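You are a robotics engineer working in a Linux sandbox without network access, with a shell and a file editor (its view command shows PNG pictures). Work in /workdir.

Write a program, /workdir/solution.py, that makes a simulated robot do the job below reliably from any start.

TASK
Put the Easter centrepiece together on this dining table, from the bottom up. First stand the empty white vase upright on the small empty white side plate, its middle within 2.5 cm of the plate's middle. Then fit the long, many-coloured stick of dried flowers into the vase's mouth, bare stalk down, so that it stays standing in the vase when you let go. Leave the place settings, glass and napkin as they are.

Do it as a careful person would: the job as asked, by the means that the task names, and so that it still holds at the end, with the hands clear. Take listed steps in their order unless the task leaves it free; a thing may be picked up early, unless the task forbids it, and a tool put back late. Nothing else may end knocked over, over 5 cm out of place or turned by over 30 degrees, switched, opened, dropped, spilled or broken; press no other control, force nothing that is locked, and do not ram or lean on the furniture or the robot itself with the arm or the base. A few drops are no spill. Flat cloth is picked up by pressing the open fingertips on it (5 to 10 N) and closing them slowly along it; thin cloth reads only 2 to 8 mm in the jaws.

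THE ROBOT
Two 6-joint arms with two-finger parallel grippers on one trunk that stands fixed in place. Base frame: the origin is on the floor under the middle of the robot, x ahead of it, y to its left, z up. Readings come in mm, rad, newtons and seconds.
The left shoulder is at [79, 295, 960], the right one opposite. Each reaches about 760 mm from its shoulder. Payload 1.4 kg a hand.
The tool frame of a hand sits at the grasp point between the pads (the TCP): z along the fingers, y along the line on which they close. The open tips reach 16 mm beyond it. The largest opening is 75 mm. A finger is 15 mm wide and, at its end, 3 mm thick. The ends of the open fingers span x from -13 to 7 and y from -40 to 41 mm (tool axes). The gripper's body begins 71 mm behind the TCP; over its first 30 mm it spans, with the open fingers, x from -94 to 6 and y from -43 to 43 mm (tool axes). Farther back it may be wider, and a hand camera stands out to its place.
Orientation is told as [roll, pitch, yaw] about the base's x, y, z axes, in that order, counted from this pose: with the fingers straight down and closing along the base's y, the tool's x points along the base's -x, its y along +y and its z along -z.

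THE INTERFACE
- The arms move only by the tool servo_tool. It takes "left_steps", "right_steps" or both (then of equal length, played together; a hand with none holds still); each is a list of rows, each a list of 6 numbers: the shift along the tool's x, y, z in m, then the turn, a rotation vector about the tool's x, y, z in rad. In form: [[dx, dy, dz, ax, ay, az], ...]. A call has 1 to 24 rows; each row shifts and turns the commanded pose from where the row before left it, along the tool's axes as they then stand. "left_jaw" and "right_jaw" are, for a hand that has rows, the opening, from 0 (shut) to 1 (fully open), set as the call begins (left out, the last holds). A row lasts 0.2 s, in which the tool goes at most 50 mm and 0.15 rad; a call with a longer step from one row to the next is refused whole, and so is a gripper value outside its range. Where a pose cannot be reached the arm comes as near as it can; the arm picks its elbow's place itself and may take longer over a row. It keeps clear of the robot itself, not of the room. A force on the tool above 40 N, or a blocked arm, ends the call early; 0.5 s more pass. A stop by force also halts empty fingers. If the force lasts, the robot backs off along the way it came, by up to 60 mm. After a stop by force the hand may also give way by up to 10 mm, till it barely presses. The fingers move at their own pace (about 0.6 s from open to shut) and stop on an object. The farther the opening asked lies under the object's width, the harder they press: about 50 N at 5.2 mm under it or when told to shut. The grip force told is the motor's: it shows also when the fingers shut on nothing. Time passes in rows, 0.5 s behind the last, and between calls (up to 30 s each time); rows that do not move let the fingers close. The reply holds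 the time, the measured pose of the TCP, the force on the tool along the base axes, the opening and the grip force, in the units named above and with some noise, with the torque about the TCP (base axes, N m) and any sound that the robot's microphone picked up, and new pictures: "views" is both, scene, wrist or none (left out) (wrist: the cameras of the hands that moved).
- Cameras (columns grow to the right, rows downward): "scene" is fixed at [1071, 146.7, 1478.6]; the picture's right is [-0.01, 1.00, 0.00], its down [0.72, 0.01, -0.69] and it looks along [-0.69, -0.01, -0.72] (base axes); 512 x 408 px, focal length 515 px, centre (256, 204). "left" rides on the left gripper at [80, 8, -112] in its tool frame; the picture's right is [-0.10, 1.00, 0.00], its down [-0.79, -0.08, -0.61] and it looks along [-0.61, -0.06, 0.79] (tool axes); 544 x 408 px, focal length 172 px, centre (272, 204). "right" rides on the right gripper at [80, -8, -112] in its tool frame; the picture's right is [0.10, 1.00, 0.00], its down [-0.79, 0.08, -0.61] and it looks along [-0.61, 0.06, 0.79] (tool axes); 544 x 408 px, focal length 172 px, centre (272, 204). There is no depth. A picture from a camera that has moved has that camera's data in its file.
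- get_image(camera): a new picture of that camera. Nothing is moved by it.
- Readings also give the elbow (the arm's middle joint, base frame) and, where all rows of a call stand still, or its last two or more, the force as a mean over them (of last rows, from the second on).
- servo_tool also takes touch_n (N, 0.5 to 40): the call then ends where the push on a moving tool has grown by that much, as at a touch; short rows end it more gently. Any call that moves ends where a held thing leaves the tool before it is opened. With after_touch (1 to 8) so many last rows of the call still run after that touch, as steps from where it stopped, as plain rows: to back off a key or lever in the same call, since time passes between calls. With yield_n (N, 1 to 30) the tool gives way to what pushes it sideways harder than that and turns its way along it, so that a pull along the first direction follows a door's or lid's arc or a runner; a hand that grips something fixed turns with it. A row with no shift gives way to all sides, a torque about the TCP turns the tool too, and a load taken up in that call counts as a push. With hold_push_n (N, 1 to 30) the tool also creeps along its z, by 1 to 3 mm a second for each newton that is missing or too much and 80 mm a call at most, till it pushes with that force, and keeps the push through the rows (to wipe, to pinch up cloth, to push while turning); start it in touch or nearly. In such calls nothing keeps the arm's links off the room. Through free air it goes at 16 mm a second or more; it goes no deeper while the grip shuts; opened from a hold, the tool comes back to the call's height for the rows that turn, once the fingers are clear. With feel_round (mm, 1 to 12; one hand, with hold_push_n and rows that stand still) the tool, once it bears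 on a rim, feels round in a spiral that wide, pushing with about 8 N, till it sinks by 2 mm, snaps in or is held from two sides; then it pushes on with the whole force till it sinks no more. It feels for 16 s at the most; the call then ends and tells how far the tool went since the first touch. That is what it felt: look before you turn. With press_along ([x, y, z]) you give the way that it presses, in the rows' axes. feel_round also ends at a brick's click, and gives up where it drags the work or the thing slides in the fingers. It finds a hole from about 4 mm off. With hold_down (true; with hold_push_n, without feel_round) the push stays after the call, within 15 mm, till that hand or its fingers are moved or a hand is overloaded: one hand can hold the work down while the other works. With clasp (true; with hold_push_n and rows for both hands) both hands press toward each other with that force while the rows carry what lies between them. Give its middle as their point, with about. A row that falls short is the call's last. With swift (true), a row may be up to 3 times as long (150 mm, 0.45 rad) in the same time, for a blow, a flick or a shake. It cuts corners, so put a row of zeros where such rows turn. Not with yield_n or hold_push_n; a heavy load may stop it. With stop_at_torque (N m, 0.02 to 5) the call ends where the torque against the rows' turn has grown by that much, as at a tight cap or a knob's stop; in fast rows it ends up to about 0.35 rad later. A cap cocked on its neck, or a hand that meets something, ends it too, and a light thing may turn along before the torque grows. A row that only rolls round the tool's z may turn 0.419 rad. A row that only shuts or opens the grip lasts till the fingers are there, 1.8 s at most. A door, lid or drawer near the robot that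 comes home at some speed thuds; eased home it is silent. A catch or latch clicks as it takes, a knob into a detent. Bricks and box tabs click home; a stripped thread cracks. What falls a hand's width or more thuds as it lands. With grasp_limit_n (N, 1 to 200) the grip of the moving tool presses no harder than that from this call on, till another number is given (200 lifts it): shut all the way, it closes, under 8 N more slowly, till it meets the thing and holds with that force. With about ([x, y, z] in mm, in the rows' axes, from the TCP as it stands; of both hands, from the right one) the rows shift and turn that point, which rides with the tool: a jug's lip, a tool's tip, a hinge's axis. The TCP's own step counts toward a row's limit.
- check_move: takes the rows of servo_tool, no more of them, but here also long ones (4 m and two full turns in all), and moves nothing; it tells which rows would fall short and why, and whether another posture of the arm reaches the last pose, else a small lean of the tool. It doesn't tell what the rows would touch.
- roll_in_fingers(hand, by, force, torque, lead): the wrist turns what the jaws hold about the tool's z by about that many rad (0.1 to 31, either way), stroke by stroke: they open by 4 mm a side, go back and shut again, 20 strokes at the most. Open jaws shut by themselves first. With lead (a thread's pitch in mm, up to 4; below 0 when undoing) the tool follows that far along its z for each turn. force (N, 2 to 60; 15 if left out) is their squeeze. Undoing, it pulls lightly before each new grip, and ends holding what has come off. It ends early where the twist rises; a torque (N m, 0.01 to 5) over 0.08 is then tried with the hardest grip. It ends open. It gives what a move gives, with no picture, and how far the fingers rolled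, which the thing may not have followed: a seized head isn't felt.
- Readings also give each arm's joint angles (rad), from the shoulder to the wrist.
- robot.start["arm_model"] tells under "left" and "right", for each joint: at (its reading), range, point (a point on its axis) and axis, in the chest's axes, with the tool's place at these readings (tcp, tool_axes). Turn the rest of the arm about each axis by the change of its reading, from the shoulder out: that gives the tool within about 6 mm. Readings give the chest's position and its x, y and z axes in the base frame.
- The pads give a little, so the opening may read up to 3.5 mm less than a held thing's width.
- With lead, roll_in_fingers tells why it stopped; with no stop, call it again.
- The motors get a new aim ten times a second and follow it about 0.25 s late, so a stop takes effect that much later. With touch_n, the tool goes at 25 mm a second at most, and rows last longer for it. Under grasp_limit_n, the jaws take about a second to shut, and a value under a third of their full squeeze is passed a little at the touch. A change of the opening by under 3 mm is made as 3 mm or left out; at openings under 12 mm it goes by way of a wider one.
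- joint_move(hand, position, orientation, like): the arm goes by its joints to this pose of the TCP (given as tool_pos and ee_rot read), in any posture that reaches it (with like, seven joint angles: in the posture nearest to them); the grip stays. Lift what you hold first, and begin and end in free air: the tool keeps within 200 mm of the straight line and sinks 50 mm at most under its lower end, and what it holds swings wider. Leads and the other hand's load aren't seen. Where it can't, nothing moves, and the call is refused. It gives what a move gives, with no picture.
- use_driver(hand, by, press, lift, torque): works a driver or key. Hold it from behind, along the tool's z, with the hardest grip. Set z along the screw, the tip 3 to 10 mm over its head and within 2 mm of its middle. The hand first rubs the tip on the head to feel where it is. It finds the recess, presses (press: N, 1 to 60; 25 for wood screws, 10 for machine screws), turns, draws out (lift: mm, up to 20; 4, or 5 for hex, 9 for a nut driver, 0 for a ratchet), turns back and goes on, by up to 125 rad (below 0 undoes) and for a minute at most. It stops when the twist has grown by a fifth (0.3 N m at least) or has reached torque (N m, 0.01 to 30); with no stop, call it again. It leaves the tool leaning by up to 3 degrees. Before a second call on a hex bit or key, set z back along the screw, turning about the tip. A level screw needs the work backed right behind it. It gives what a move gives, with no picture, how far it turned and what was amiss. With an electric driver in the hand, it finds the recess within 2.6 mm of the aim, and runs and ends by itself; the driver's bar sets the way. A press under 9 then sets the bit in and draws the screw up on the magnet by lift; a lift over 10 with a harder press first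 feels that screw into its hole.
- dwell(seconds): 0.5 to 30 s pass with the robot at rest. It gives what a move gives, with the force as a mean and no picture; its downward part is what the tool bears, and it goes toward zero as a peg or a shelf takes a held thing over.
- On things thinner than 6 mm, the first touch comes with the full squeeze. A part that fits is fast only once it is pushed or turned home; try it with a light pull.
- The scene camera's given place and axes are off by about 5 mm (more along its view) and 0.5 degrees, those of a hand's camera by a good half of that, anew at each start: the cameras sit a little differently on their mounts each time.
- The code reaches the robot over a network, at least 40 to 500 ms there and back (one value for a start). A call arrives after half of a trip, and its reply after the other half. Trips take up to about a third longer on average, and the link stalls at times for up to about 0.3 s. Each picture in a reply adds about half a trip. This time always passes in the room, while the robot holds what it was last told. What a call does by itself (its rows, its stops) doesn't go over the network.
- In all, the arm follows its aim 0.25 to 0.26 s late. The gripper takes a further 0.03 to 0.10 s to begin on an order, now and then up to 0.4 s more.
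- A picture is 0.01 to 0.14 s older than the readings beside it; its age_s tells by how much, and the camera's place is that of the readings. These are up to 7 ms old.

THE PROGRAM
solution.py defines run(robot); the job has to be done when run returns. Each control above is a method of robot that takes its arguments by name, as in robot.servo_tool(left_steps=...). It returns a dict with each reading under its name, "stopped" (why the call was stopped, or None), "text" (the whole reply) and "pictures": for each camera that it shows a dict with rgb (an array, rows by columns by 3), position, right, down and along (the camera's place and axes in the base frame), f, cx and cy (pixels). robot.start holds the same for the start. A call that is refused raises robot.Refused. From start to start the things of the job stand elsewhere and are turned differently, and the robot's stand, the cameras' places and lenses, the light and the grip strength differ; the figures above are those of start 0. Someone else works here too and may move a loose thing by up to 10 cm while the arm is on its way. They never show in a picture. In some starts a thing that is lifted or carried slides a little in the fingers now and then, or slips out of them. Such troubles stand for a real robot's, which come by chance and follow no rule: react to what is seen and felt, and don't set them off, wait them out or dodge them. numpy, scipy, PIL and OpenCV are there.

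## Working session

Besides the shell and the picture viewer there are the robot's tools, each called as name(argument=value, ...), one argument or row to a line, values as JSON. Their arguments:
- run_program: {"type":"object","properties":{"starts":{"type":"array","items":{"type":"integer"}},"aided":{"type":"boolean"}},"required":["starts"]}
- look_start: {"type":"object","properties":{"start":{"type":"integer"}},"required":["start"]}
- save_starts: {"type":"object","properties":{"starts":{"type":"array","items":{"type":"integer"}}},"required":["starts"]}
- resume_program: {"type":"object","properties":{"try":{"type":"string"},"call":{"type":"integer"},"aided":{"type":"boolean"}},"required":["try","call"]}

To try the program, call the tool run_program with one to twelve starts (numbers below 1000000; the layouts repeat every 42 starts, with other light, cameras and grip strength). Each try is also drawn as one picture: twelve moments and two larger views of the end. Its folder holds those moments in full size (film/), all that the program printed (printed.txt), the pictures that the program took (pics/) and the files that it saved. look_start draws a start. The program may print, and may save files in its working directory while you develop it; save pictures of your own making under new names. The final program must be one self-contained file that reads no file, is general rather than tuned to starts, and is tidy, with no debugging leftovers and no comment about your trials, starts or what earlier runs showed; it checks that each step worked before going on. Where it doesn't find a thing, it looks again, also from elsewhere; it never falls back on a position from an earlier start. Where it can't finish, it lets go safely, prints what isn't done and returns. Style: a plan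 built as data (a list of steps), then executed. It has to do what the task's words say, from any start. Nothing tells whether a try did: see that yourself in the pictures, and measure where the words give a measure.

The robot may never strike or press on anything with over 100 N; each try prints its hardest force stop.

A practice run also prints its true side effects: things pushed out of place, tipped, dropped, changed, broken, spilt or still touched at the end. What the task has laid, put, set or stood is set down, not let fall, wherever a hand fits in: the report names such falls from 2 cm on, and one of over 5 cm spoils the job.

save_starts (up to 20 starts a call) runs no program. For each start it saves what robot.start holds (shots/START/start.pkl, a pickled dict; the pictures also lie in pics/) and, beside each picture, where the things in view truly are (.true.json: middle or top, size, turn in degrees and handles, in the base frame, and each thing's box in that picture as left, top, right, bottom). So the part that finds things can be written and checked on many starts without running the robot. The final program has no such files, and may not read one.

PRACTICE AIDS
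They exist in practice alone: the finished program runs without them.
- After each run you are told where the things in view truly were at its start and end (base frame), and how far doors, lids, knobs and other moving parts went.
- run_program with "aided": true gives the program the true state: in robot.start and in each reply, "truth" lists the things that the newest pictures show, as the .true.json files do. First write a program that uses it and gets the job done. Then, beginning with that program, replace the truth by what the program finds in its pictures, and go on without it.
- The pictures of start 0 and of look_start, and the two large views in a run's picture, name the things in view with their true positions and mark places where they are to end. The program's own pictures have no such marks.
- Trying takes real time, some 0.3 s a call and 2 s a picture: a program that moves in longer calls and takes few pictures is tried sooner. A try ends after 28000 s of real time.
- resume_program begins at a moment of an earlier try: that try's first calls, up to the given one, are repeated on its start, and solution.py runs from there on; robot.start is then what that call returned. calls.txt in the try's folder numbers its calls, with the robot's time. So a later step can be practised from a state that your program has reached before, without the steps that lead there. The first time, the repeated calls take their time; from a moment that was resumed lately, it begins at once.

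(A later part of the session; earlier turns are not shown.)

```bash
cd /workdir && cat src/d_rig.py src/e_motion.py
```

```text
# --------------------------------------------------------------- calibration

CAMERAS = ("scene", "left", "right")
# A camera's errors: its arm's six joint readings, the arm's place, the turn and the shift of its mount.
JOINTS, ARM_SHIFT, MOUNT_TURN, MOUNT_SHIFT, ERRORS = slice(0, 6), slice(6, 9), slice(9, 12), slice(12, 15), 15
MOUNT_ERRORS = np.array([0.004, 0.004, 0.004, 2, 2, 3.3])
HAND_ERRORS = np.r_[np.radians([0.8, 1.5, 2.5, 4.5, 2.5, 3.0]), 4, 4, 4, 0.003, 0.003, 0.002, 0.4, 0.4, 0.4]
SCENE_ERRORS = np.r_[HAND_ERRORS[:9], 0.008, 0.008, 0.008, 4, 4, 8]
DRIFT = np.r_[np.radians([0.2, 0.2, 0.3, 0.3, 0.2, 0.2]), 2.5, 2.5, 2.5, np.zeros(6)]  # while the joints move by 1 rad

# What is known of a kind of thing: how to rate it, how numbers place it on the table, its landmarks,
# the least rating that counts as a sighting, and how loosely a sighting places the landmarks.
Kind = namedtuple("Kind", "fit placed numbers marks least looseness")
KINDS = {
    "vase": Kind(vase_fit, lambda x, vase: Vase(vector(x[..., 0], x[..., 1], vase.foot[2]), vase.axis),
                 lambda vase: vase.foot[:2],
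                 lambda vase: np.stack([vase.foot, vase.foot + VASE_HEIGHT * vase.axis], -2), 0.4, 1.0),
    "plate": Kind(plate_fit, lambda x, plate: vector(x[..., 0], x[..., 1], TABLE), lambda plate: plate[:2],
                  lambda plate: (plate + PLATE_HEIGHT * UP)[..., None, :], 0.5, 1.0),
    "stick": Kind(stick_fit, lambda x, stick: lying_stick(x),
                  lambda stick: np.r_[(stick.tip + STICK_BALANCE * stick.along)[:2], bearing(stick.along)],
                  lambda stick: np.stack([stick.tip + s * stick.along for s in (90, 280)], -2), 0.28, 2.5)}
Sighting = namedtuple("Sighting", "view name marks rating")


def sight(view, name, thing):
    """Where a thing's landmarks lie before the camera, from this picture alone."""
    kind = KINDS[name]
    marks = kind.marks(thing)
    centre, (position,), (axes,) = marks.mean(0), *view.eye
    reach = length(centre - position)
    turned = swing(axes[2], unit(centre - position)) @ axes.T
    spread = np.array([0.02, 0.02, 0.02, 3 * reach / view.focal, 3 * reach / view.focal, 0.03 * reach])

    def eyes(x):
        rotation = spin(x[:, :3])
        return Eye(centre + rotation @ (position - centre) + x[:, 3:] @ turned.T, axes @ rotation.transpose(0, 2, 1))

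    def score(x, progress):
        return kind.fit(view, eyes(x), thing, blur_at(progress, 3)) - 0.004 * ((x / spread) ** 2).sum(1)

    x, rating = maximise(score, np.zeros(6), spread, rounds=12, samples=160)
    return Sighting(view, name, in_camera(eyes(x[None]), marks[None])[0], rating)


class Rig:
    """A running estimate of the errors in the joint readings and the cameras' mounts."""

    def __init__(self):
        self.errors = np.zeros(len(CAMERAS) * ERRORS)
        self.covariance = np.diag(np.r_[SCENE_ERRORS, np.zeros(2 * ERRORS)] ** 2)
        self.postures = {}

    @staticmethod
    def part(camera):
        return np.arange(ERRORS) + ERRORS * CAMERAS.index(camera)

    def errors_of(self, camera):
        return self.errors[self.part(camera)]

    def doubt(self, side, joints):
        """Widens the estimate for an arm that has moved. The joints' errors turn the tool but hardly shift it."""
        sizes = DRIFT * np.sqrt(length(joints - self.postures[side])) if side in self.postures else HAND_ERRORS
        places = forward(BASES[side], joints + np.vstack([np.zeros(6), 1e-3 * np.eye(6)])).position
        effects = np.eye(ERRORS)
        effects[ARM_SHIFT, JOINTS] = (places[0] - places[1:]).T / 1e-3
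        self.covariance[np.ix_(self.part(side), self.part(side))] += (effects * sizes ** 2) @ effects.T
        self.postures[side] = joints

    def shift(self, side, offset):
        """Corrects an arm's place, in a way that later pictures can undo."""
        part = self.part(side)[ARM_SHIFT]
        self.errors[part] += offset
        self.covariance[np.ix_(part, part)] += np.outer(offset, offset) / 2

    @staticmethod
    def eyes(view, errors):
        position, axes = view.told
        if view.camera in BASES:
            read = forward(BASES[view.camera], view.joints)
            true = forward(BASES[view.camera] + errors[:, ARM_SHIFT], view.joints + errors[:, JOINTS])
            change = true.rotation @ read.rotation.T
            position, axes = true.position + change @ (position[0] - read.position), axes @ change.transpose(0, 2, 1)
        return Eye(position + (errors[:, None, MOUNT_SHIFT] @ axes)[:, 0], spin(errors[:, MOUNT_TURN]) @ axes)

    def find_mount(self, view, opening):
        """Finds how a hand's camera sits on its mount from where it shows the open fingers."""
        pose = forward(BASES[view.camera], view.joints)

        def score(z, progress):
            eye = self.eyes(view, np.c_[np.zeros((len(z), ARM_SHIFT.stop)), z * MOUNT_ERRORS])
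            return finger_fit(view, eye, pose, opening, blur_at(progress, 5)) - 0.02 * dot(z, z)[:, 0]

        found = maximise(score, np.zeros(6), np.full(6, 1.3), rounds=16, samples=300)[0]
        self.errors[self.part(view.camera)[ARM_SHIFT.stop:]] = found * MOUNT_ERRORS

    def place(self, views):
        for view in views:
            view.eye = self.eyes(view, self.errors_of(view.camera)[None])

    def align(self, view, things):
        """Moves a hand's camera, as far as its joints are in doubt, until it shows the things where they are."""
        part = self.part(view.camera)
        doubt = np.linalg.cholesky(self.covariance[np.ix_(part, part)])[:, :ARM_SHIFT.stop]

        def eyes(z):
            return self.eyes(view, self.errors[part] + z @ doubt.T)

        def score(z, progress):
            eye, blur = eyes(z), blur_at(progress, 8)
            return sum(KINDS[name].fit(view, eye, thing, blur) for name, thing in things.items()) - 0.01 * dot(z, z)[:, 0]

        view.eye = eyes(maximise(score, np.zeros(9), np.full(9, 1.3), rounds=16, samples=400)[0][None])

    def learn(self, sightings, things):
        """Takes in what was seen at one moment; gives the things as all its pictures together place them."""
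        names = sorted({s.name for s in sightings})
        numbers = [KINDS[name].numbers(things[name]) for name in names]
        count = self.errors.size
        ends = count + np.cumsum([len(n) for n in numbers])
        known = np.pad(np.linalg.inv(self.covariance), (0, ends[-1] - count)) + 1e-6 * np.eye(ends[-1])

        def placed(x, name):
            k = names.index(name)
            return KINDS[name].placed(x[..., ends[k] - len(numbers[k]):ends[k]], things[name])

        def misses(x, s):
            local = in_camera(self.eyes(s.view, x[:, self.part(s.view.camera)]), KINDS[s.name].marks(placed(x, s.name)))
            ray, reach = unit(s.marks), length(s.marks)[:, None]
            deep = dot(local - s.marks, ray)
            return ((local - s.marks - deep * ray) / np.hypot(0.5 * reach / s.view.focal, 0.8)
                    + deep * ray / np.hypot(0.012 * reach, 1.5)).reshape(len(x), -1) / KINDS[s.name].looseness

        x = before = np.concatenate([self.errors, *numbers])
        for tolerance in (30, 15, 8, 4, 3, 3):
            information, pull = known.copy(), known @ (before - x)
            for s in sightings:
                miss = misses(x + np.vstack([0 * x, 1e-4 * np.eye(len(x))]), s)
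                slope, trust = (miss[1:] - miss[0]) / 1e-4, 1 / (1 + (miss[0] @ miss[0]) / tolerance ** 2)
                information, pull = information + trust * slope @ slope.T, pull - trust * slope @ miss[0]
            x = x + np.linalg.solve(information, pull)
        self.errors, self.covariance = x[:count], np.linalg.inv(information)[:count, :count]
        self.last = [(s.view.camera[0] + s.name[0], round(s.rating, 2), np.round(misses(x[None], s)[0], 1).tolist()) for s in sightings]
        return {name: placed(x, name) for name in names}


# -------------------------------------------------------------------- motion

FULL_OPENING, JAW_PLAY, FULL_GRIP = 75.0, 0.7, 200
JOINT_FRICTION = np.radians([0.18, 0.7, 0.42, 0.55, 0.3, 0.3])
JOINT_STIFFNESS = np.array([80.0, 80.0, 40.0, 10.0, 10.0, 10.0])
FAST, STEADY, SLOW = 35, 18, 8  # mm a row
STILL = [0.0] * 6


class Arm:
    """One arm, moved by its true joint angles.

    The commands lead these by the joints' friction, by the sag under a load
    and by a trim that the readings give.
    """

    def __init__(self, robot, side, rig):
        self.robot, self.side, self.rig = robot, side, rig
        self.reply, self.opening, self.ordered = robot.start, FULL_OPENING, None
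        self.weight, self.load_point, self.lead = 0.0, np.zeros(3), np.zeros(6)
        self.command, self.aim, self.trim = self.read_pose(), self.read_joints(), np.zeros(6)
        self.trail = []
        self.lens = View(side, robot.start["pictures"][side], self.aim)
        rig.find_mount(self.lens, self.read("width"))
        self.mount = Eye((self.lens.eye.position[0] - self.command.position) @ self.command.rotation,
                         self.lens.eye.axes[0] @ self.command.rotation)

    def read(self, name):
        return self.reply[f"{self.side}_{name}"]

    def read_pose(self):
        return Pose(np.array(self.read("tool_pos"), float),
                    Rotation.from_euler("xyz", self.read("ee_rot")).as_matrix() @ FINGERS_DOWN)

    def read_joints(self):
        return inverse(BASES[self.side], self.read_pose())

    @property
    def base(self):
        return BASES[self.side] + self.rig.errors_of(self.side)[ARM_SHIFT]

    @property
    def misreading(self):
        return self.rig.errors_of(self.side)[JOINTS]

    @property
    def joints(self):
        return self.read_joints() + self.misreading

    @property
    def pose(self):
        return forward(self.base, self.joints)

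    @property
    def goal(self):
        """The pose that the tool was last sent to."""
        return forward(self.base, self.aim + self.misreading)

    def margin(self, joints):
        """How far these angles are from the limits, both as they truly are and as they would be read."""
        return np.minimum(joint_margin(joints), joint_margin(joints - self.misreading))

    def solve(self, pose):
        return inverse(self.base, pose)

    def sag(self, joints):
        pose = forward(self.base, joints + np.vstack([np.zeros(6), 1e-3 * np.eye(6)]))
        heights = (pose.position + pose.rotation @ self.load_point)[:, 2]
        return self.weight * (heights[1:] - heights[0]) / JOINT_STIFFNESS

    def rows_to(self, aim, pace):
        self.lead = np.clip(self.lead + 2 * (aim - self.aim), -JOINT_FRICTION, JOINT_FRICTION)
        self.trim, self.aim = np.where(self.trim * (aim - self.aim) < 0, 0, self.trim), aim
        goal = forward(BASES[self.side], within_limits(aim + self.lead + self.trim + self.sag(aim)))
        shift, twist = goal.position - self.command.position, rotvec_of(self.command.rotation.T @ goal.rotation)
        count = int(np.ceil(max(length(shift) / pace, 250 * length(twist) / pace, 1e-6)))
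        rows = [[*map(float, (self.command.rotation @ spin(twist * k / count)).T @ shift / count / 1000),
                 *map(float, twist / count)] for k in range(count)]
        self.command = goal
        return rows

    def send(self, rows, **options):
        for k in range(0, len(rows), 24):
            jaw = {f"{self.side}_jaw": self.opening / FULL_OPENING} if self.opening != self.ordered else {}
            self.reply = self.robot.servo_tool(**{f"{self.side}_steps": rows[k:k + 24]}, **jaw, **options)
            self.ordered = self.opening
            if self.reply["stopped"]:
                self.command, self.aim, self.trim = self.read_pose(), self.read_joints(), np.zeros(6)
                raise Setback(self.reply["stopped"])

    def follow(self, path, pace=FAST):
        aims = [joints - self.misreading for joints in path]
        self.trail += aims
        self.send([row for aim in aims for row in self.rows_to(aim, pace)])

    def line(self, goal):
        """Joint angles along the straight way from the present aim to a pose."""
        start = self.goal
        shift, twist = goal.position - start.position, rotvec_of(goal.rotation @ start.rotation.T)
        t = np.linspace(0, 1, 2 + int(max(length(shift), 250 * length(twist)) / 7.5))[1:, None]
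        return self.solve(Pose(start.position + t * shift, spin(t * twist) @ start.rotation))

    def move(self, goal, pace=STEADY):
        path = self.line(goal)
        if length(forward(self.base, within_limits(path[-1])).position - goal.position) > 8:
            raise Setback("the pose is out of reach")
        self.follow(path[::-1][::pace // SLOW][::-1], pace)

    def move_towards(self, goal):
        """Goes as far along the straight way as the joints allow."""
        path = self.line(goal)
        self.follow(path[np.minimum.accumulate(self.margin(path)) >= min(0, self.margin(self.joints))][1::2], STEADY)

    def miss(self):
        """From where the tool should be to where it is."""
        return self.read_pose().position - forward(BASES[self.side], self.aim).position

    def settle(self):
        """Trims the commands until the tool is where it should be."""
        for _ in range(2):
            if length(self.miss()) < 3:
                break
            self.trim = np.clip(self.trim + self.aim - self.read_joints(), -0.05, 0.05)
            self.send(self.rows_to(self.aim, SLOW))

    def bear(self, weight, point):
        """Takes up or gives off a load without moving the aim."""
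        self.weight, self.load_point, self.trim = weight, point, np.zeros(6)
        self.send(self.rows_to(self.aim, SLOW))

    def await_jaws(self):
        for _ in range(6):
            width = self.read("width")
            self.send([STILL])
            if abs(self.read("width") - width) < 0.35:
                break

    def open_jaws(self, opening):
        self.opening = opening
        self.send([STILL] * 4)
        self.await_jaws()
        self.send([STILL], grasp_limit_n=FULL_GRIP)

    def shut_jaws(self, force):
        self.opening = 0.0
        self.send([STILL] * 6, grasp_limit_n=force)
        self.await_jaws()

    def fix_jaws(self):
        """Keeps the fingers where they are; told to shut, they would follow up on a soft thing in steps that crush it."""
        self.opening = self.read("width") + JAW_PLAY
        self.send([STILL])
```

```bash
cd /workdir && cat src/f_planning.py
```

```text
# ------------------------------------------------------------------ planning

ROOMY, TIGHT = 45.0, 12.0
FINGERTIP = 16.0
PLINTH_FRONT, PLINTH_TOP = 155.0, 880.0
MAST = [0, 0, 50, 0, 2000, 0]
# Balls that cover the hand, in the tool frame: x, y, z, radius. A finger's y counts from its pad.
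FINGER_BALLS = np.array([[0, 2, 8, 8], [-8, 5, -14, 13], [-14, 10, -40, 20], [-65, 13, -55, 26]])
BODY_BALLS = np.array([[-12, -25, -75, 21], [-12, 25, -75, 21], [-75, -25, -75, 22], [-75, 25, -75, 22],
                       [-44, 0, -110, 30], [-44, 0, -150, 30], [-44, 0, -185, 32], [-95, 0, -170, 40],
                       [25, 0, -125, 8], [55, 0, -125, 8], [87, 0, -123, 18]])
# Balls on the upper arm, the forearm and the wrist: link, share of its length, radius.
LINK_BALLS = ((0, 0.4, 50), (0, 0.7, 50), (1, 0, 55), (1, 0.25, 55), (1, 0.5, 50), (1, 0.75, 45), (2, 0, 42), (2, 1, 38))
# Balls along a thing's axis: distance from its foot or tip, radius.
AXIS_BALLS = {Vase: np.array([[50, 52], [85, 53], [110, 53]]),
              Stick: np.array([[s, 5 if s < 110 else STICK_RADIUS] for s in np.linspace(5, 345, 15)])}

HOVER, NEAR, WITHDRAW = 95.0, 40.0, 90.0
VASE_CARRY, PINCH_OPENING, PINCH_WIDTH, PINCH_SHORTFALL = 40.0, 52.0, 14.0, 27.0
STICK_LIFT, STICK_OPENING, TIP_CLEARANCE = 105.0, 48.0, 4.0
# The stick's way into the vase: its lean, its tip's offset towards the lean, its tip's height over the foot.
INSERTION = ((np.radians(12), -5, 160), (np.radians(18), -18, 70), (np.radians(27), -33, VASE_FLOOR + 2))


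def with_radius(centres, radius):
    return np.concatenate([centres, np.broadcast_to(radius, centres.shape[:-1])[..., None]], -1)


def thing_balls(thing):
    (origin, axis), (places, radii) = thing, AXIS_BALLS[type(thing)].T
    return with_radius(origin[..., None, :] + places[:, None] * axis[..., None, :], radii)


def arm_balls(base, joints, opening):
    """The balls of the fingers, and those of the rest of the arm."""
    places, pose = skeleton(base, joints)
    fingers = np.vstack([(FINGER_BALLS + [0, opening / 2, 0, 0]) * [1, sign, 1, 1] for sign in (-1, 1)])
    links = np.stack([with_radius(places[k] + share * (places[k + 1] - places[k]), radius)
                      for k, share, radius in LINK_BALLS], -2)
    fingers, body = (with_radius(in_base(pose, balls[:, :3]), balls[:, 3]) for balls in (fingers, BODY_BALLS))
    return fingers, np.concatenate([body, links], -2)


def columns_of(thing):
    """A thing as upright columns: x, y, radius, bottom, top, rounding."""
    if isinstance(thing, Vase):
        return [[*(thing.foot + VASE_HEIGHT * thing.axis)[:2], VASE_RADIUS, 0, thing.foot[2] + VASE_HEIGHT, 0]]
    if isinstance(thing, Stick):
        return ball_columns(thing_balls(thing))
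    if isinstance(thing, Napkin):
        inward = heading(thing.heading)
        wings = [NAPKIN_WING[0] * inward + sign * NAPKIN_WING[1] * np.cross(UP, inward) for sign in (-1, 1)]
        return ([[*(thing.fold + t * wing)[:2], 4, 0, TABLE + (1 - t) * NAPKIN_HEIGHT, 0]
                 for wing in wings for t in np.linspace(0, 0.9, 6)]
                + [[*(thing.fold + GLASS_OFFSET * inward)[:2], GLASS_RADIUS, 0, TABLE + GLASS_HEIGHT, 0]])
    return [[*thing[:2], PLATE_RADIUS, 0, TABLE + PLATE_HEIGHT, 0]]


def ball_columns(balls):
    return [[x, y, 0, z, z, radius] for x, y, z, radius in balls]


class Room:
    """One arm among the things, the other arm and the robot's own stand. Gaps are in mm."""

    def __init__(self, arm, other, things):
        self.arm = arm
        self.columns = np.array([MAST, *ball_columns(np.vstack(arm_balls(other.base, other.joints, 0)) + [0, 0, 0, 20]),
                                 *(column for thing in things for column in columns_of(thing))], np.float32)

    def gap(self, balls, floor):
        x, y, z, radius = np.moveaxis(balls.astype(np.float32), -1, 0)
        gap = np.minimum(z - floor, np.hypot(np.maximum(x - PLINTH_FRONT, 0), np.maximum(z - PLINTH_TOP, 0)))
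        for cx, cy, size, bottom, top, rounding in self.columns:
            out, off = np.sqrt((x - cx) ** 2 + (y - cy) ** 2) - size, np.maximum(z - top, bottom - z)
            gap = np.minimum(gap, np.sqrt(np.maximum(out, 0) ** 2 + np.maximum(off, 0) ** 2)
                             + np.minimum(np.maximum(out, off), 0) - rounding)
        return (gap - radius).min(-1)

    def arm_gap(self, joints, opening, held=None, floors=(SETTINGS_TOP, SETTINGS_TOP)):
        """The least gap around the arm and what it holds; nearness to a joint's limit counts as a small gap."""
        gap = np.minimum(600 * self.arm.margin(joints), 3 * ROOMY)
        fingers, rest = arm_balls(self.arm.base, joints[gap > -ROOMY], opening)
        gaps = [gap[gap > -ROOMY], self.gap(fingers, floors[0]), self.gap(rest, floors[1])]
        if held is not None:
            balls = thing_balls(held)
            centres = in_base(forward(self.arm.base, joints[gap > -ROOMY]), balls[:, :3])
            gaps.append(self.gap(with_radius(centres, balls[:, 3]), floors[0]))
        gap[gap > -ROOMY] = np.min(gaps, axis=0)
        return gap

    def pose_gap(self, poses, opening):
        """The least gap over several poses of a hand that may come down to the table."""
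        return self.arm_gap(np.array([self.arm.solve(pose) for pose in poses]), opening, floors=(0, TABLE + 20)).min(0)


def raised(pose, height):
    return Pose(pose.position + height * UP, pose.rotation)


def hovering(pose, height):
    """Over a pose, and drawn back the more the fingers tilt."""
    return Pose(pose.position + height * (UP - 0.42 * pose.rotation[..., 2] * [1, 1, 0]), pose.rotation)


def approach_poses(pose):
    return [hovering(pose, HOVER), hovering(pose, NEAR), pose]


def withdrawn(pose):
    return Pose(pose.position - WITHDRAW * pose.rotation[..., 2], pose.rotation)


def pick(arrays, index):
    return type(arrays)(*(a[index] for a in arrays))


def hand_pose(held, point, attitude):
    """The tool's pose that has a held thing's foot or tip at this point and its axis along the attitude's z."""
    origin, axis = held
    side = unit(np.array([0.0, 1.0, 0.0]) - axis * axis[..., 1:2])
    rotation = attitude @ np.stack([np.cross(side, axis), side, axis], -2)
    return Pose(point - apply(rotation, origin), rotation)


def clear_path(start, goal, spread, gaps):
    """The straight way between two sets of numbers, bent as little as keeps it clear."""
    t, spread = np.linspace(0, 1, 21)[:, None], np.tile(spread, 2)

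    def paths(x):
        once, twice = np.split(x[:, None], 2, axis=-1)
        return start + t * (goal - start) + np.sin(np.pi * t) * once + np.sin(2 * np.pi * t) * twice

    def score(x, _):
        return -(np.maximum(ROOMY - gaps(paths(x)), 0) ** 2).mean(1) - 3 * ((x / spread) ** 2).sum(1)

    for scale, samples in ((1, 96), (2.5, 400)):
        path = paths(maximise(score, 0 * spread, scale * spread, rounds=9, samples=samples)[0][None])
        gap = gaps(path)[0]
        if gap.min() > min(2 * TIGHT, gap[0] - 3, gap[-1] - 3):
            return path[0, 1:]
    raise Setback("no clear way")


def plan_route(room, goal, opening, held=None):
    path = clear_path(room.arm.joints, goal, np.array([0.15, 0.2, 0.25, 0.25, 0.25, 0.25]),
                      lambda joints: room.arm_gap(joints, opening, held))
    return path[::-1][::int(np.clip(1.4 / np.abs(path - path[-1]).max(), 1, 20))][::-1]


def plan_post(room, targets, scene, shunned):
    """Joint angles at which a hand's camera sees the targets and the arm hinders neither work nor the scene camera."""
    arm = room.arm
    sights = unit(scene - targets)

    def score(joints, _=None):
        pose = forward(arm.base, joints)
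        eye = Eye(pose.position + pose.rotation @ arm.mount.position, arm.mount.axes @ pose.rotation.transpose(0, 2, 1))
        u, v = np.moveaxis(arm.lens.project(eye, targets[None]) / [arm.lens.width, arm.lens.height], -1, 0)
        seen = ramp(np.min([u, 1 - u, v, 0.43 - v], axis=0), -0.15, 0.04).mean(1)
        balls = np.concatenate(arm_balls(arm.base, joints, 0), -2)[..., None, :]
        offsets, radius = balls[..., :3] - targets, balls[..., 3]
        hindrance = [(length(offsets[..., :2]) - radius).min((1, 2)) - 230,
                     (np.sign(arm.base[1]) * balls[..., 1] - radius).min((1, 2)) - 220,
                     (length(offsets - sights * dot(offsets, sights)) - radius).min((1, 2)) - 50,
                     2 * (room.arm_gap(joints, FULL_OPENING) - 90), eye.position[:, 2] - 1030,
                     *(length(eye.position - place) - 150 for place in shunned)]
        return (300 * seen - 0.15 * length(eye.position[:, None] - targets).mean(1) + np.minimum(hindrance, 0).sum(0)
                - 4 * length(joints - arm.joints))

    seeds = np.random.default_rng(0).uniform([-1.3, -1.2, 0.6, -1.3, -1.3, -1.5], [1.3, 0.8, 2.6, 1.3, 1.3, 1.5], (3000, 6))
    values = score(seeds)
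    joints, best = max((maximise(score, seeds[k], np.full(6, 0.15), rounds=8, samples=120)
                        for k in np.argsort(-values)[:3]), key=lambda found: found[1])
    return joints if best > score(arm.joints[None])[0] + 15 else None


# The vase is pinched by its wall, at the side, with the fingers tilted as much as the reach needs.

def rim_pinches():
    """The vase in the tool's frame for each pinch, and how awkward that pinch is."""
    tilts = np.r_[degrees(27, 75, 3), np.radians([75, 75, 75])]
    depths = np.r_[np.interp(tilts[:-3], np.radians([30, 45, 58, 66, 75]), [27, 23, 17, 13, 8]), 5, 2, -1]
    side, k = grid([-1, 1], np.arange(len(tilts)))
    tilt, depth = tilts[k], depths[k]
    ahead = (7 / np.cos(tilt) + depth * np.tan(tilt) - 13) / 2
    to_tool = FINGERS_DOWN @ turn(1, tilt)
    foot = apply(to_tool, -vector(ahead, side * (VASE_RADIUS - PINCH_WIDTH / 2), VASE_HEIGHT - depth))
    return Vase(foot, to_tool @ UP), 80 * (tilt - np.radians(42)) ** 2 + 5 * np.maximum(8 - depth, 0)


def best_yaws(room, held, foot):
    """For each hold of the vase: the best heading for the hand with the vase at this place, and its merit."""
    swivel = degrees(-90, 90, 7.5)
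    yaws = bearing(foot - room.arm.base) + swivel
    pose = hand_pose(Vase(held.foot[:, None], held.axis[:, None]), foot, turn(2, yaws))
    gaps = room.pose_gap(approach_poses(pose), PINCH_OPENING)
    merits = np.where(gaps > TIGHT, np.minimum(gaps, ROOMY) - 8 * swivel ** 2, -np.inf)
    return yaws[merits.argmax(1)], merits.max(1)


def plan_pinch(room, vase, spot):
    """Merit, hold and the hand's heading for taking the vase to a spot, also if the arm falls a little short."""
    held, awkward = rim_pinches()
    leaving = best_yaws(room, held, spot.foot)[1]
    for shortfall in range(0, 50, 5):
        yaws, taking = best_yaws(room, held, vase.foot - shortfall * heading(bearing(vase.foot - room.arm.base)))
        merits = taking + leaving - awkward - 5 * shortfall
        if np.isfinite(merits.max()):
            break
    return merits.max(), pick(held, merits.argmax()), yaws[merits.argmax()]


def pinch_pose(arm, held, vase, yaw):
    """At the end of its reach the hand stays a little short; the closing fingers then draw the vase into line."""
    for shortfall in np.linspace(0, PINCH_SHORTFALL, 10):
        pose = hand_pose(held, vase.foot - shortfall * heading(yaw), swing(UP, vase.axis) @ turn(2, yaw))
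        if arm.margin(arm.solve(pose)) > 0.01:
            break
    return pose


def plan_carry(room, held, foot, yaw):
    """The way of the upright vase from where it hangs to this place and heading."""
    arm = room.arm
    start = np.r_[in_base(arm.pose, held.foot[None])[0], bearing(arm.pose.rotation[:, 1]) - np.pi / 2]
    start[3] = yaw + (start[3] - yaw + np.pi) % (2 * np.pi) - np.pi

    def joints(x):
        return arm.solve(hand_pose(held, x[..., :3], turn(2, x[..., 3])))

    def gaps(x):
        pose = forward(arm.base, joints(x))
        balls = thing_balls(Vase(x[..., :3], np.broadcast_to(UP, pose.position.shape)))
        return np.minimum(room.arm_gap(joints(x), 0), room.gap(balls, TABLE) + 15)

    return joints(clear_path(start, np.r_[foot, yaw], np.array([20, 20, 8, 0.25]), gaps))


# The stick is taken across its flowers, from above, with the fingertips just over the table. The bare stalk would snap.

StickGrip = namedtuple("StickGrip", "held spin place")


def stick_grips(places):
    """Grips at these distances from the tip, with the hand either way round, leaning and rolled."""
    place, way, lean, roll = grid(places, [-1, 1], degrees(-20, 30, 10), degrees(-20, 20, 10))
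    along = vector(way * np.cos(lean), 0, -np.sin(lean))
    corner = np.maximum(7 * way * np.sin(lean), -3 * way * np.sin(lean)) + (STICK_OPENING / 2 + 2) * np.abs(np.sin(roll))
    depth = FINGERTIP + (corner + TIP_CLEARANCE - STICK_RADIUS) / (np.cos(lean) * np.cos(roll))
    held = Stick(vector(0, 0, depth) - place[:, None] * along, along)
    return StickGrip(held, roll + np.pi * (way > 0), place), 15 * np.abs(roll) + 100 * roll ** 2 + 10 * np.abs(lean - 0.2)


def grip_at(grips, k):
    return StickGrip(pick(grips.held, k), grips.spin[k], grips.place[k])


def grip_pose(grip, stick):
    lean = np.arccos(stick.along[2])
    return hand_pose(grip.held, stick.tip, turn(2, bearing(stick.along)) @ turn(1, lean) @ turn(2, grip.spin))


def insertion_poses(held, vase, azimuth, twist):
    return [hand_pose(held, vase.foot + offset * heading(azimuth) + height * UP,
                      turn(2, azimuth) @ turn(1, lean) @ turn(2, twist)) for lean, offset, height in INSERTION]


def insertion_gap(room, poses):
    return room.pose_gap([*poses, withdrawn(poses[-1])], FULL_OPENING)


def plan_insertion(room, held, vase, joints, middle):
    """Merit, the way that the stick will lean and the hand's twist about it.

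    The pose is near the given joint angles, and the stick leans towards the table's middle, where it is safe to fall.
    """
    azimuth, twist = grid(degrees(0, 345, 15), degrees(0, 345, 15))
    poses = insertion_poses(held, vase, azimuth, twist)
    gaps = insertion_gap(room, poses)
    awkward = 6 * length(room.arm.solve(poses[0]) - joints) - 8 * np.cos(azimuth - bearing(middle - vase.foot))
    merits = np.where(gaps > TIGHT, np.minimum(gaps, ROOMY) - awkward, -np.inf)
    return merits.max(), azimuth[merits.argmax()], twist[merits.argmax()]


def plan_stick_pick(room, stick, vase, middle):
    """Merit and grip for lifting the stick, best at its point of balance, and standing it in the vase."""
    grips, awkward = stick_grips([182, 205, 228, 257, 289])
    pose = grip_pose(grips, stick)
    gaps = room.pose_gap([*approach_poses(pose), hovering(pose, STICK_LIFT)], STICK_OPENING)
    awkward = awkward + 0.4 * np.abs(grips.place - STICK_BALANCE)
    merits = np.where(gaps > 1.5 * TIGHT, np.minimum(gaps, ROOMY) - awkward, -np.inf)
    best = -np.inf, None
    for rank, k in enumerate(np.argsort(-merits)[:min(24, np.isfinite(merits).sum())]):
        if rank >= 5 and np.isfinite(best[0]):
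            break
        grip = grip_at(grips, k)
        lifted = room.arm.solve(hovering(grip_pose(grip, stick), STICK_LIFT))
        merit = merits[k] + plan_insertion(room, grip.held, vase, lifted, middle)[0]
        best = max(best, (merit, grip), key=lambda plan: plan[0])
    return best


def slid(stick, distance):
    return Stick(stick.tip - distance * stick.along, stick.along)


def plan_stick_lift(room, held, inward):
    """Poses that lift the stick and take it along itself towards the table's middle, as far as there is room."""
    pose = room.arm.goal
    along, poses = pose.rotation @ held.along, []
    for height in np.linspace(STICK_LIFT / 4, STICK_LIFT, 4):
        slides = np.linspace(0, np.clip(inward, -height, height), 12)[:, None]
        places = pose.position + height * UP - slides * along
        joints = room.arm.solve(Pose(places, np.broadcast_to(pose.rotation, (len(places), 3, 3))))
        clear = np.minimum.accumulate(room.arm_gap(joints, 2 * STICK_RADIUS, floors=(0, TABLE + 20))) > 1.5 * TIGHT
        poses.append(Pose(places[clear][-1], pose.rotation) if clear.any() else hovering(pose, height))
    return poses


def free_run(room, views, stick, way):
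    """How far the stick can slide towards its tip (1) or its head (-1)."""
    reach = np.arange(25.0, 300.0, 10.0)
    points = slid(stick, way * reach[:, None] - STICK_LENGTH * (way < 0)).tip
    free = bare_runner(views, points) & (room.gap(with_radius(points, TIGHT)[:, None], 0) > 0)
    return np.append(reach[~free], reach[-1])[0] - reach[0]


def plan_stick_drag(room, stick, distance):
    """Merit, grip and length of the best stroke that draws the stick along itself, at most by this distance."""
    grips, awkward = stick_grips([124, 140, 160, 196, 226, 257, 289])
    gaps, best = np.inf, (-np.inf, None, 0)
    for stroke in np.linspace(0, distance, 1 + int(abs(distance) / 15)):
        gaps = np.minimum(gaps, room.pose_gap(approach_poses(grip_pose(grips, slid(stick, stroke))), STICK_OPENING))
        merits = np.where(gaps > TIGHT / 2, abs(stroke) + 2 * np.minimum(gaps, ROOMY) - awkward, -np.inf)
        if abs(stroke) > 25:
            best = max(best, (merits.max(), grip_at(grips, merits.argmax()), stroke), key=lambda plan: plan[0])
    return best
```

```bash
cd /workdir && cat src/g_job.py
```

```text
# ------------------------------------------------------------------- the job

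WORK_CENTRE, WORK_REACH, MOVED_REACH = np.array([550.0, 80.0]), 420, 130
# How far the vase may be off the plate's middle and lean: what is aimed at, and what will do at a pinch.
WELL_PLACED, PLACED = (12.0, np.radians(4.5)), (19.0, np.radians(9))
ATTEMPTS, SEARCHES, PLACINGS, DRAGS = 16, 5, 3, 4

# How a thing is held: the jaws' force, the widths that they can read, and how far it can swivel and slide in them.
Hold = namedtuple("Hold", "force widths swivel slide")
HOLDS = {"vase": Hold(FULL_GRIP, (2.5, 26), 0.4, 16), "stick": Hold(2.5, (12, 40), 1.2, 32)}
EMPTY_GRIP = 0.45  # N that fingers read at most when they touch nothing
DEEP_PINCH = 7.5  # a pinch that spans the wall's curve reads at least this width
# N on the stick: for drawing it over the table, for lifting it, and more for each mm off its point of balance.
LIGHT_GRIP, FIRM_GRIP, LEVER_GRIP = 1.5, 3.2, 0.013


class Job:
    """What is known of the table, and the steps that work on it."""

    def __init__(self, robot):
        self.robot, self.rig = robot, Rig()
        self.arms = {side: Arm(robot, side, self.rig) for side in BASES}
        self.things, self.seen, self.views, self.overviews = {}, set(), [], []
        self.calibrated, self.placings = {"scene"}, 0
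        self.arm = self.holding = self.held = self.grip = self.pose_for = self.middle = None
        self.yaw = self.azimuth = self.twist = 0.0

    # Looking

    def take_pictures(self):
        reply = self.robot.servo_tool(left_steps=[STILL], right_steps=[STILL], views="both")
        for arm in self.arms.values():
            arm.reply = reply
            self.rig.doubt(arm.side, arm.read_joints())
        self.views = [View(camera, shot, self.arms[camera].read_joints() if camera in self.arms else None)
                      for camera, shot in reply["pictures"].items()]
        self.rig.place(self.views)

    def search_area(self, name):
        if name not in self.seen:
            return WORK_CENTRE, WORK_REACH
        return KINDS[name].numbers(self.things[name])[:2], MOVED_REACH

    def locate(self, views):
        """The things that are not in a hand and that one picture at least shows well."""
        found = {"plate": locate_plate(views, *self.search_area("plate"))[0]}
        if self.holding != "vase":
            vase = locate_vase(views, *self.search_area("vase"))[0]
            on_plate = length(vase.foot - found["plate"]) < PLATE_RADIUS
            found["vase"] = locate_vase_on_plate(views, vase.foot)[0] if on_plate else vase
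        if self.holding != "stick":
            sticks = [locate_lying_stick(views)] + ([locate_standing_stick(views, found["vase"])] if "vase" in found else [])
            found["stick"] = max(sticks, key=lambda stick: stick[1])[0]
        self.ratings = {name: np.round([KINDS[name].fit(view, view.eye, thing, 1)[0] for view in views], 2).tolist() for name, thing in found.items()}
        return {name: thing for name, thing in found.items()
                if any(KINDS[name].fit(view, view.eye, thing, 1)[0] > KINDS[name].least for view in views)}

    def look(self):
        """Updates the things and the calibration from new pictures."""
        self.take_pictures()
        seen = self.locate([view for view in self.views if view.camera in self.calibrated])
        marks = {name: thing for name, thing in seen.items() if name != "stick" or thing.along[2] == 0}
        for view in self.views:
            if marks and view.camera in self.arms:
                self.rig.align(view, marks)
        sightings = [sight(view, name, thing) for view in self.views for name, thing in marks.items()]
        sightings = [s for s in sightings if s.rating > KINDS[s.name].least]
        if sightings:
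            seen.update(self.rig.learn(sightings, marks))
            self.calibrated.update(s.view.camera for s in sightings)
        self.rig.place(self.views)
        self.things.update(seen)
        self.seen = set(seen)

    def room(self, arm, **changes):
        """The room around an arm, without what is held and with some things put elsewhere or left out."""
        other = next(other for other in self.arms.values() if other is not arm)
        things = {**self.things, **changes, self.holding: None}
        return Room(arm, other, [thing for thing in things.values() if thing is not None])

    def find_napkin(self):
        """The napkin stands in the hands' way; it is looked for until two looks together leave no doubt."""
        if "plate" in self.things and (len(self.overviews) < 6 or "napkin" not in self.things):
            self.overviews = self.overviews[-6:] + self.views
            self.rig.place(self.overviews)
            napkin = locate_napkin(self.overviews, self.things["plate"], 300)
            if napkin:
                self.things["napkin"] = napkin

    def take_posts(self, shunned):
        """Takes both hands clear of the work, to where their cameras see it; tells whether one moved."""
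        targets = np.vstack([np.atleast_2d(KINDS[name].marks(thing) if name in KINDS else thing.fold + 80 * UP)
                             for name, thing in self.things.items()] or [vector(*WORK_CENTRE, TABLE)])
        scene, moved = np.array(self.robot.start["pictures"]["scene"]["position"], float), False
        for arm in sorted(self.arms.values(), key=lambda arm: arm is not self.arm):
            room = self.room(arm)
            post = plan_post(room, targets, scene, shunned)
            if post is not None:
                arm.opening, moved = FULL_OPENING, True
                arm.follow(plan_route(room, post, FULL_OPENING))
        self.arm = None
        return moved

    def survey(self):
        """Finds all things with the hands clear of them, from other places if need be."""
        shunned = []
        self.look()
        self.find_napkin()
        for _ in range(SEARCHES):
            if self.take_posts(shunned) or shunned:
                self.look()
                self.find_napkin()
            missing = sorted(set(KINDS) - self.seen | {"napkin"} - set(self.things))
            if not missing:
                self.middle = runner_middle(next(view for view in self.views if view.camera == "scene"), self.things["plate"])
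                return
            shunned = shunned[-4:] + [view.eye.position[0] for view in self.views if view.camera in self.arms]
        raise DeadEnd("not in sight: " + ", ".join(missing))

    def spot(self):
        return Vase(self.things["plate"] + PLATE_WELL * UP, UP)

    def vase_is_on_plate(self):
        vase, fussy = self.things["vase"], self.placings < PLACINGS and not self.stick_is_in_vase()
        offset, lean = WELL_PLACED if fussy else PLACED
        middle = vase.foot + VASE_HEIGHT / 2 * vase.axis
        return length((middle - self.things["plate"])[:2]) < offset and vase.axis[2] > np.cos(lean)

    def stick_is_in_vase(self):
        return self.things["stick"].along[2] > 0.7

    # Moves that both things need

    def approach(self, name, opening):
        """Brings the open fingers close over a thing, looking twice on the way down; gives the pose for taking it."""
        arm, planned = self.arm, self.pose_for(self.things[name])
        arm.opening = opening
        arm.follow(plan_route(self.room(arm), arm.solve(hovering(planned, HOVER)), opening))
        for height, pace in ((NEAR, STEADY), (0.8 * NEAR, SLOW)):
            self.look()
            pose = self.pose_for(self.things[name])
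            if name not in self.seen or length(pose.position - planned.position) > 25:
                raise Setback(f"the {name} is no longer where it was")
            arm.move(hovering(pose, height), pace)
        return pose

    def straddle(self, name, pose):
        self.arm.move(pose, SLOW)
        self.arm.settle()
        if length(self.arm.miss()) > 9:
            raise Setback(f"the fingers did not get around the {name}")

    def close_on(self, name, force=None):
        self.arm.shut_jaws(force or HOLDS[name].force)
        if not HOLDS[name].widths[0] < self.arm.read("width") < HOLDS[name].widths[1]:
            raise Setback(f"the fingers missed the {name}")
        self.holding, self.arm.trail = name, [self.arm.aim]

    def feels(self, name):
        return self.arm.read("width") > HOLDS[name].widths[0] and self.arm.read("finger_force") > EMPTY_GRIP

    def check_hold(self):
        """Looks at the room and at how the thing sits in the fingers; gives where it is."""
        arm, name = self.arm, self.holding
        self.look()
        if not self.feels(name):
            raise Setback(f"the {name} has slipped out of the fingers")
        held, offset, rating = locate_held(self.views, arm.side, KINDS[name].fit, arm.pose, self.held, HOLDS[name])
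        if rating < 0.6 * KINDS[name].least:
            raise Setback(f"it cannot be seen how the {name} sits in the fingers")
        self.held = held
        self.rig.shift(arm.side, offset)
        return carried(arm.pose, held)

    def release(self, opening):
        arm = self.arm
        self.things[self.holding], self.holding = carried(arm.pose, self.held), None
        if arm.weight:
            arm.bear(0, arm.load_point)
        arm.open_jaws(opening)

    def rise(self):
        """Lifts the open hand off what it has let go."""
        arm = self.arm
        for goal in approach_poses(arm.goal)[1::-1]:
            arm.move_towards(goal)

    def back_out(self):
        """After a setback: puts back what is held and lifts the hand clear."""
        arm, name = self.arm, self.holding
        self.seen, self.holding = set(), None
        if arm is None:
            return
        if name:
            arm.await_jaws()
            if self.feels(name):
                arm.follow([aim + arm.misreading for aim in arm.trail[::-1]], STEADY)
        arm.bear(0, arm.load_point)
        if arm.opening < STICK_OPENING:
            arm.open_jaws(PINCH_OPENING)
        if arm.pose.position[2] < TABLE + NAPKIN_HEIGHT + NEAR:
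            self.rise()

    # The vase

    def reach_for_vase(self):
        (merit, self.held, self.yaw), self.arm = max(
            ((plan_pinch(self.room(arm, vase=None), self.things["vase"], self.spot()), arm) for arm in self.arms.values()),
            key=lambda plan: plan[0][0])
        if not np.isfinite(merit):
            raise Setback("no hand can take the vase to the plate")
        self.pose_for = lambda vase: pinch_pose(self.arm, self.held, vase, self.yaw)
        self.straddle("vase", self.approach("vase", PINCH_OPENING))

    def pinch_vase(self):
        arm = self.arm
        self.close_on("vase")
        for _ in range(2):
            if arm.read("width") < DEEP_PINCH:
                arm.open_jaws(PINCH_OPENING)
                self.rig.shift(arm.side, 5 * UP)
                arm.move(self.pose_for(self.things["vase"]), SLOW)
                self.close_on("vase")

    def lift_vase(self):
        arm = self.arm
        arm.bear(VASE_WEIGHT, self.held.foot + 0.45 * VASE_HEIGHT * self.held.axis)
        arm.move(hovering(arm.goal, TABLE + VASE_CARRY - self.things["vase"].foot[2]), SLOW)
        self.check_hold()

    def carry_vase(self):
        arm = self.arm
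        for _ in range(4):
            room, spot = self.room(arm), self.spot()
            (self.yaw,), (merit,) = best_yaws(room, Vase(self.held.foot[None], self.held.axis[None]), spot.foot)
            if not np.isfinite(merit):
                raise Setback("the vase cannot be stood on the plate in this hold")
            arm.follow(plan_carry(room, self.held, spot.foot + (VASE_CARRY - PLATE_WELL) * UP, self.yaw), STEADY)
            arm.settle()
            vase = self.check_hold()
            if "plate" in self.seen and length((vase.foot - self.spot().foot)[:2]) < 15 and vase.axis[2] > np.cos(0.1):
                return
        raise Setback("the vase did not get over the plate")

    def set_vase_down(self):
        arm, pose = self.arm, self.pose_for(self.spot())
        arm.move(raised(pose, 20), SLOW)
        arm.settle()
        arm.move(raised(pose, -3), SLOW)
        self.release(PINCH_OPENING)
        self.placings += 1
        self.rise()

    # The stick

    def best_pick(self, stick):
        """Merit, grip and hand for taking the stick to the vase."""
        return max(((*plan_stick_pick(self.room(arm, stick=None), stick, self.things["vase"], self.middle), arm)
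                    for arm in self.arms.values()), key=lambda plan: plan[0])

    def reach_for_stick(self):
        """The fingertips feel for the table, so that they can close just clear of it."""
        arm, self.held = self.arm, self.grip.held
        self.pose_for = lambda stick: grip_pose(self.grip, stick)
        pose = self.approach("stick", STICK_OPENING)
        arm.move(raised(pose, -2 * TIP_CLEARANCE), SLOW)
        early = arm.pose.position[2] - pose.position[2] + TIP_CLEARANCE
        if early > 11:
            raise Setback("the fingers did not get down to the table")
        self.rig.shift(arm.side, -early * UP)
        self.straddle("stick", pose)

    def firm_up_grip(self):
        """A higher force limit would crush the flowers, so the jaws close anew until they stop at a firm grip."""
        arm = self.arm
        for slack in np.linspace(5, 9, 6):
            if arm.read("finger_force") > FIRM_GRIP + LEVER_GRIP * abs(self.grip.place - STICK_BALANCE):
                return
            arm.open_jaws(arm.read("width") + slack)
            self.close_on("stick")

    def way_inward(self):
        """How far the stick would have to slide towards its tip to lie over the middle of the runner."""
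        stick = self.things["stick"]
        return (stick.tip + STICK_BALANCE * stick.along - self.middle) @ stick.along

    def best_drags(self):
        """Grip, stroke and hand for each pull that draws the stick along itself to a better place for lifting it."""
        stick, rooms = self.things["stick"], [self.room(arm, stick=None) for arm in self.arms.values()]

        def worth(slide):
            return self.best_pick(slid(stick, slide))[0] - 0.15 * abs(slide - self.way_inward())

        slides = [way * far for way in (1, -1) for far in np.arange(30, free_run(rooms[0], self.views, stick, way), 30)]
        goal, done, drags = max([0, *slides], key=worth), [0], []
        while len(drags) < DRAGS:
            merit, grip, stroke, arm = max(((*plan_stick_drag(room, slid(stick, done[-1]), goal - done[-1]), room.arm)
                                            for room in rooms), key=lambda plan: plan[0])
            if not np.isfinite(merit):
                break
            drags.append((grip, stroke, arm))
            done.append(done[-1] + stroke)
        return drags[:np.argmax([worth(slide) - 12 * count for count, slide in enumerate(done)])]

    def draw_stick_inward(self):
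        """Draws the stick away from the table's edge and from its neighbours, so that it can be taken in the middle."""
        for _ in range(DRAGS):
            drags = self.best_drags()
            if not drags:
                return
            self.grip, stroke, self.arm = drags[0]
            arm = self.arm
            self.reach_for_stick()
            self.close_on("stick", LIGHT_GRIP)
            arm.fix_jaws()
            drawn = self.pose_for(slid(self.things["stick"], stroke))
            for pose in (raised(arm.goal, 4), raised(drawn, 4), raised(drawn, 1)):
                arm.move(pose, SLOW)
            self.release(STICK_OPENING)
            self.rise()
            self.survey()

    def lift_stick(self):
        merit, self.grip, self.arm = self.best_pick(self.things["stick"])
        if not np.isfinite(merit):
            raise Setback("the stick lies where no hand can take it")
        self.reach_for_stick()
        self.close_on("stick")
        self.firm_up_grip()
        self.arm.fix_jaws()
        for pose in plan_stick_lift(self.room(self.arm), self.held, self.way_inward()):
            self.arm.move_towards(pose)
        self.check_hold()

    def raise_stick_over_vase(self):
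        arm = self.arm
        for _ in range(5):
            room, vase = self.room(arm), self.things["vase"]
            merit, self.azimuth, self.twist = plan_insertion(room, self.held, vase, arm.joints, self.middle)
            if not np.isfinite(merit) or not self.vase_is_on_plate():
                raise Setback("the stick cannot be stood in the vase")
            arm.follow(plan_route(room, arm.solve(self.insertion()[0]), 0, self.held), STEADY)
            self.check_hold()
            poses = self.insertion()
            if ("vase" in self.seen and length(poses[0].position - arm.pose.position) < 25
                    and insertion_gap(self.room(arm), poses) > TIGHT / 2):
                return
        raise Setback("the stick did not get over the vase")

    def insertion(self):
        return insertion_poses(self.held, self.things["vase"], self.azimuth, self.twist)

    def stand_stick_in_vase(self):
        arm, (over, inside, leaning) = self.arm, self.insertion()
        arm.move(over, SLOW)
        arm.move(inside, SLOW)
        tip = self.check_hold().tip - self.things["vase"].foot
        if length(tip[:2]) > VASE_BORE or tip[2] > VASE_HEIGHT:
            raise Setback("the stalk did not go into the vase")
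        arm.move(self.insertion()[-1], SLOW)
        self.release(FULL_OPENING)
        arm.move_towards(withdrawn(arm.goal))


Goal = namedtuple("Goal", "wording reached steps")
PLAN = [
    Goal("stand the vase on the side plate", Job.vase_is_on_plate,
         [Job.reach_for_vase, Job.pinch_vase, Job.lift_vase, Job.carry_vase, Job.set_vase_down]),
    Goal("stand the flower stick in the vase", Job.stick_is_in_vase,
         [Job.draw_stick_inward, Job.lift_stick, Job.raise_stick_over_vase, Job.stand_stick_in_vase]),
]


def run(robot):
    job, pending, upset = Job(robot), PLAN, False
    for attempt in range(ATTEMPTS + 1):
        try:
            if upset:
                job.back_out()
            upset = False
            job.survey()
            pending = [goal for goal in PLAN if not goal.reached(job)]
            if not pending or attempt == ATTEMPTS:
                break
            for step in pending[0].steps:
                step(job)
        except (Setback, robot.Refused) as setback:
            print("Setback:", setback)
            upset = True
        except DeadEnd as dead_end:
            print("Giving up:", dead_end)
            break
    for goal in pending:
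        print("Not done:", goal.wording)
```

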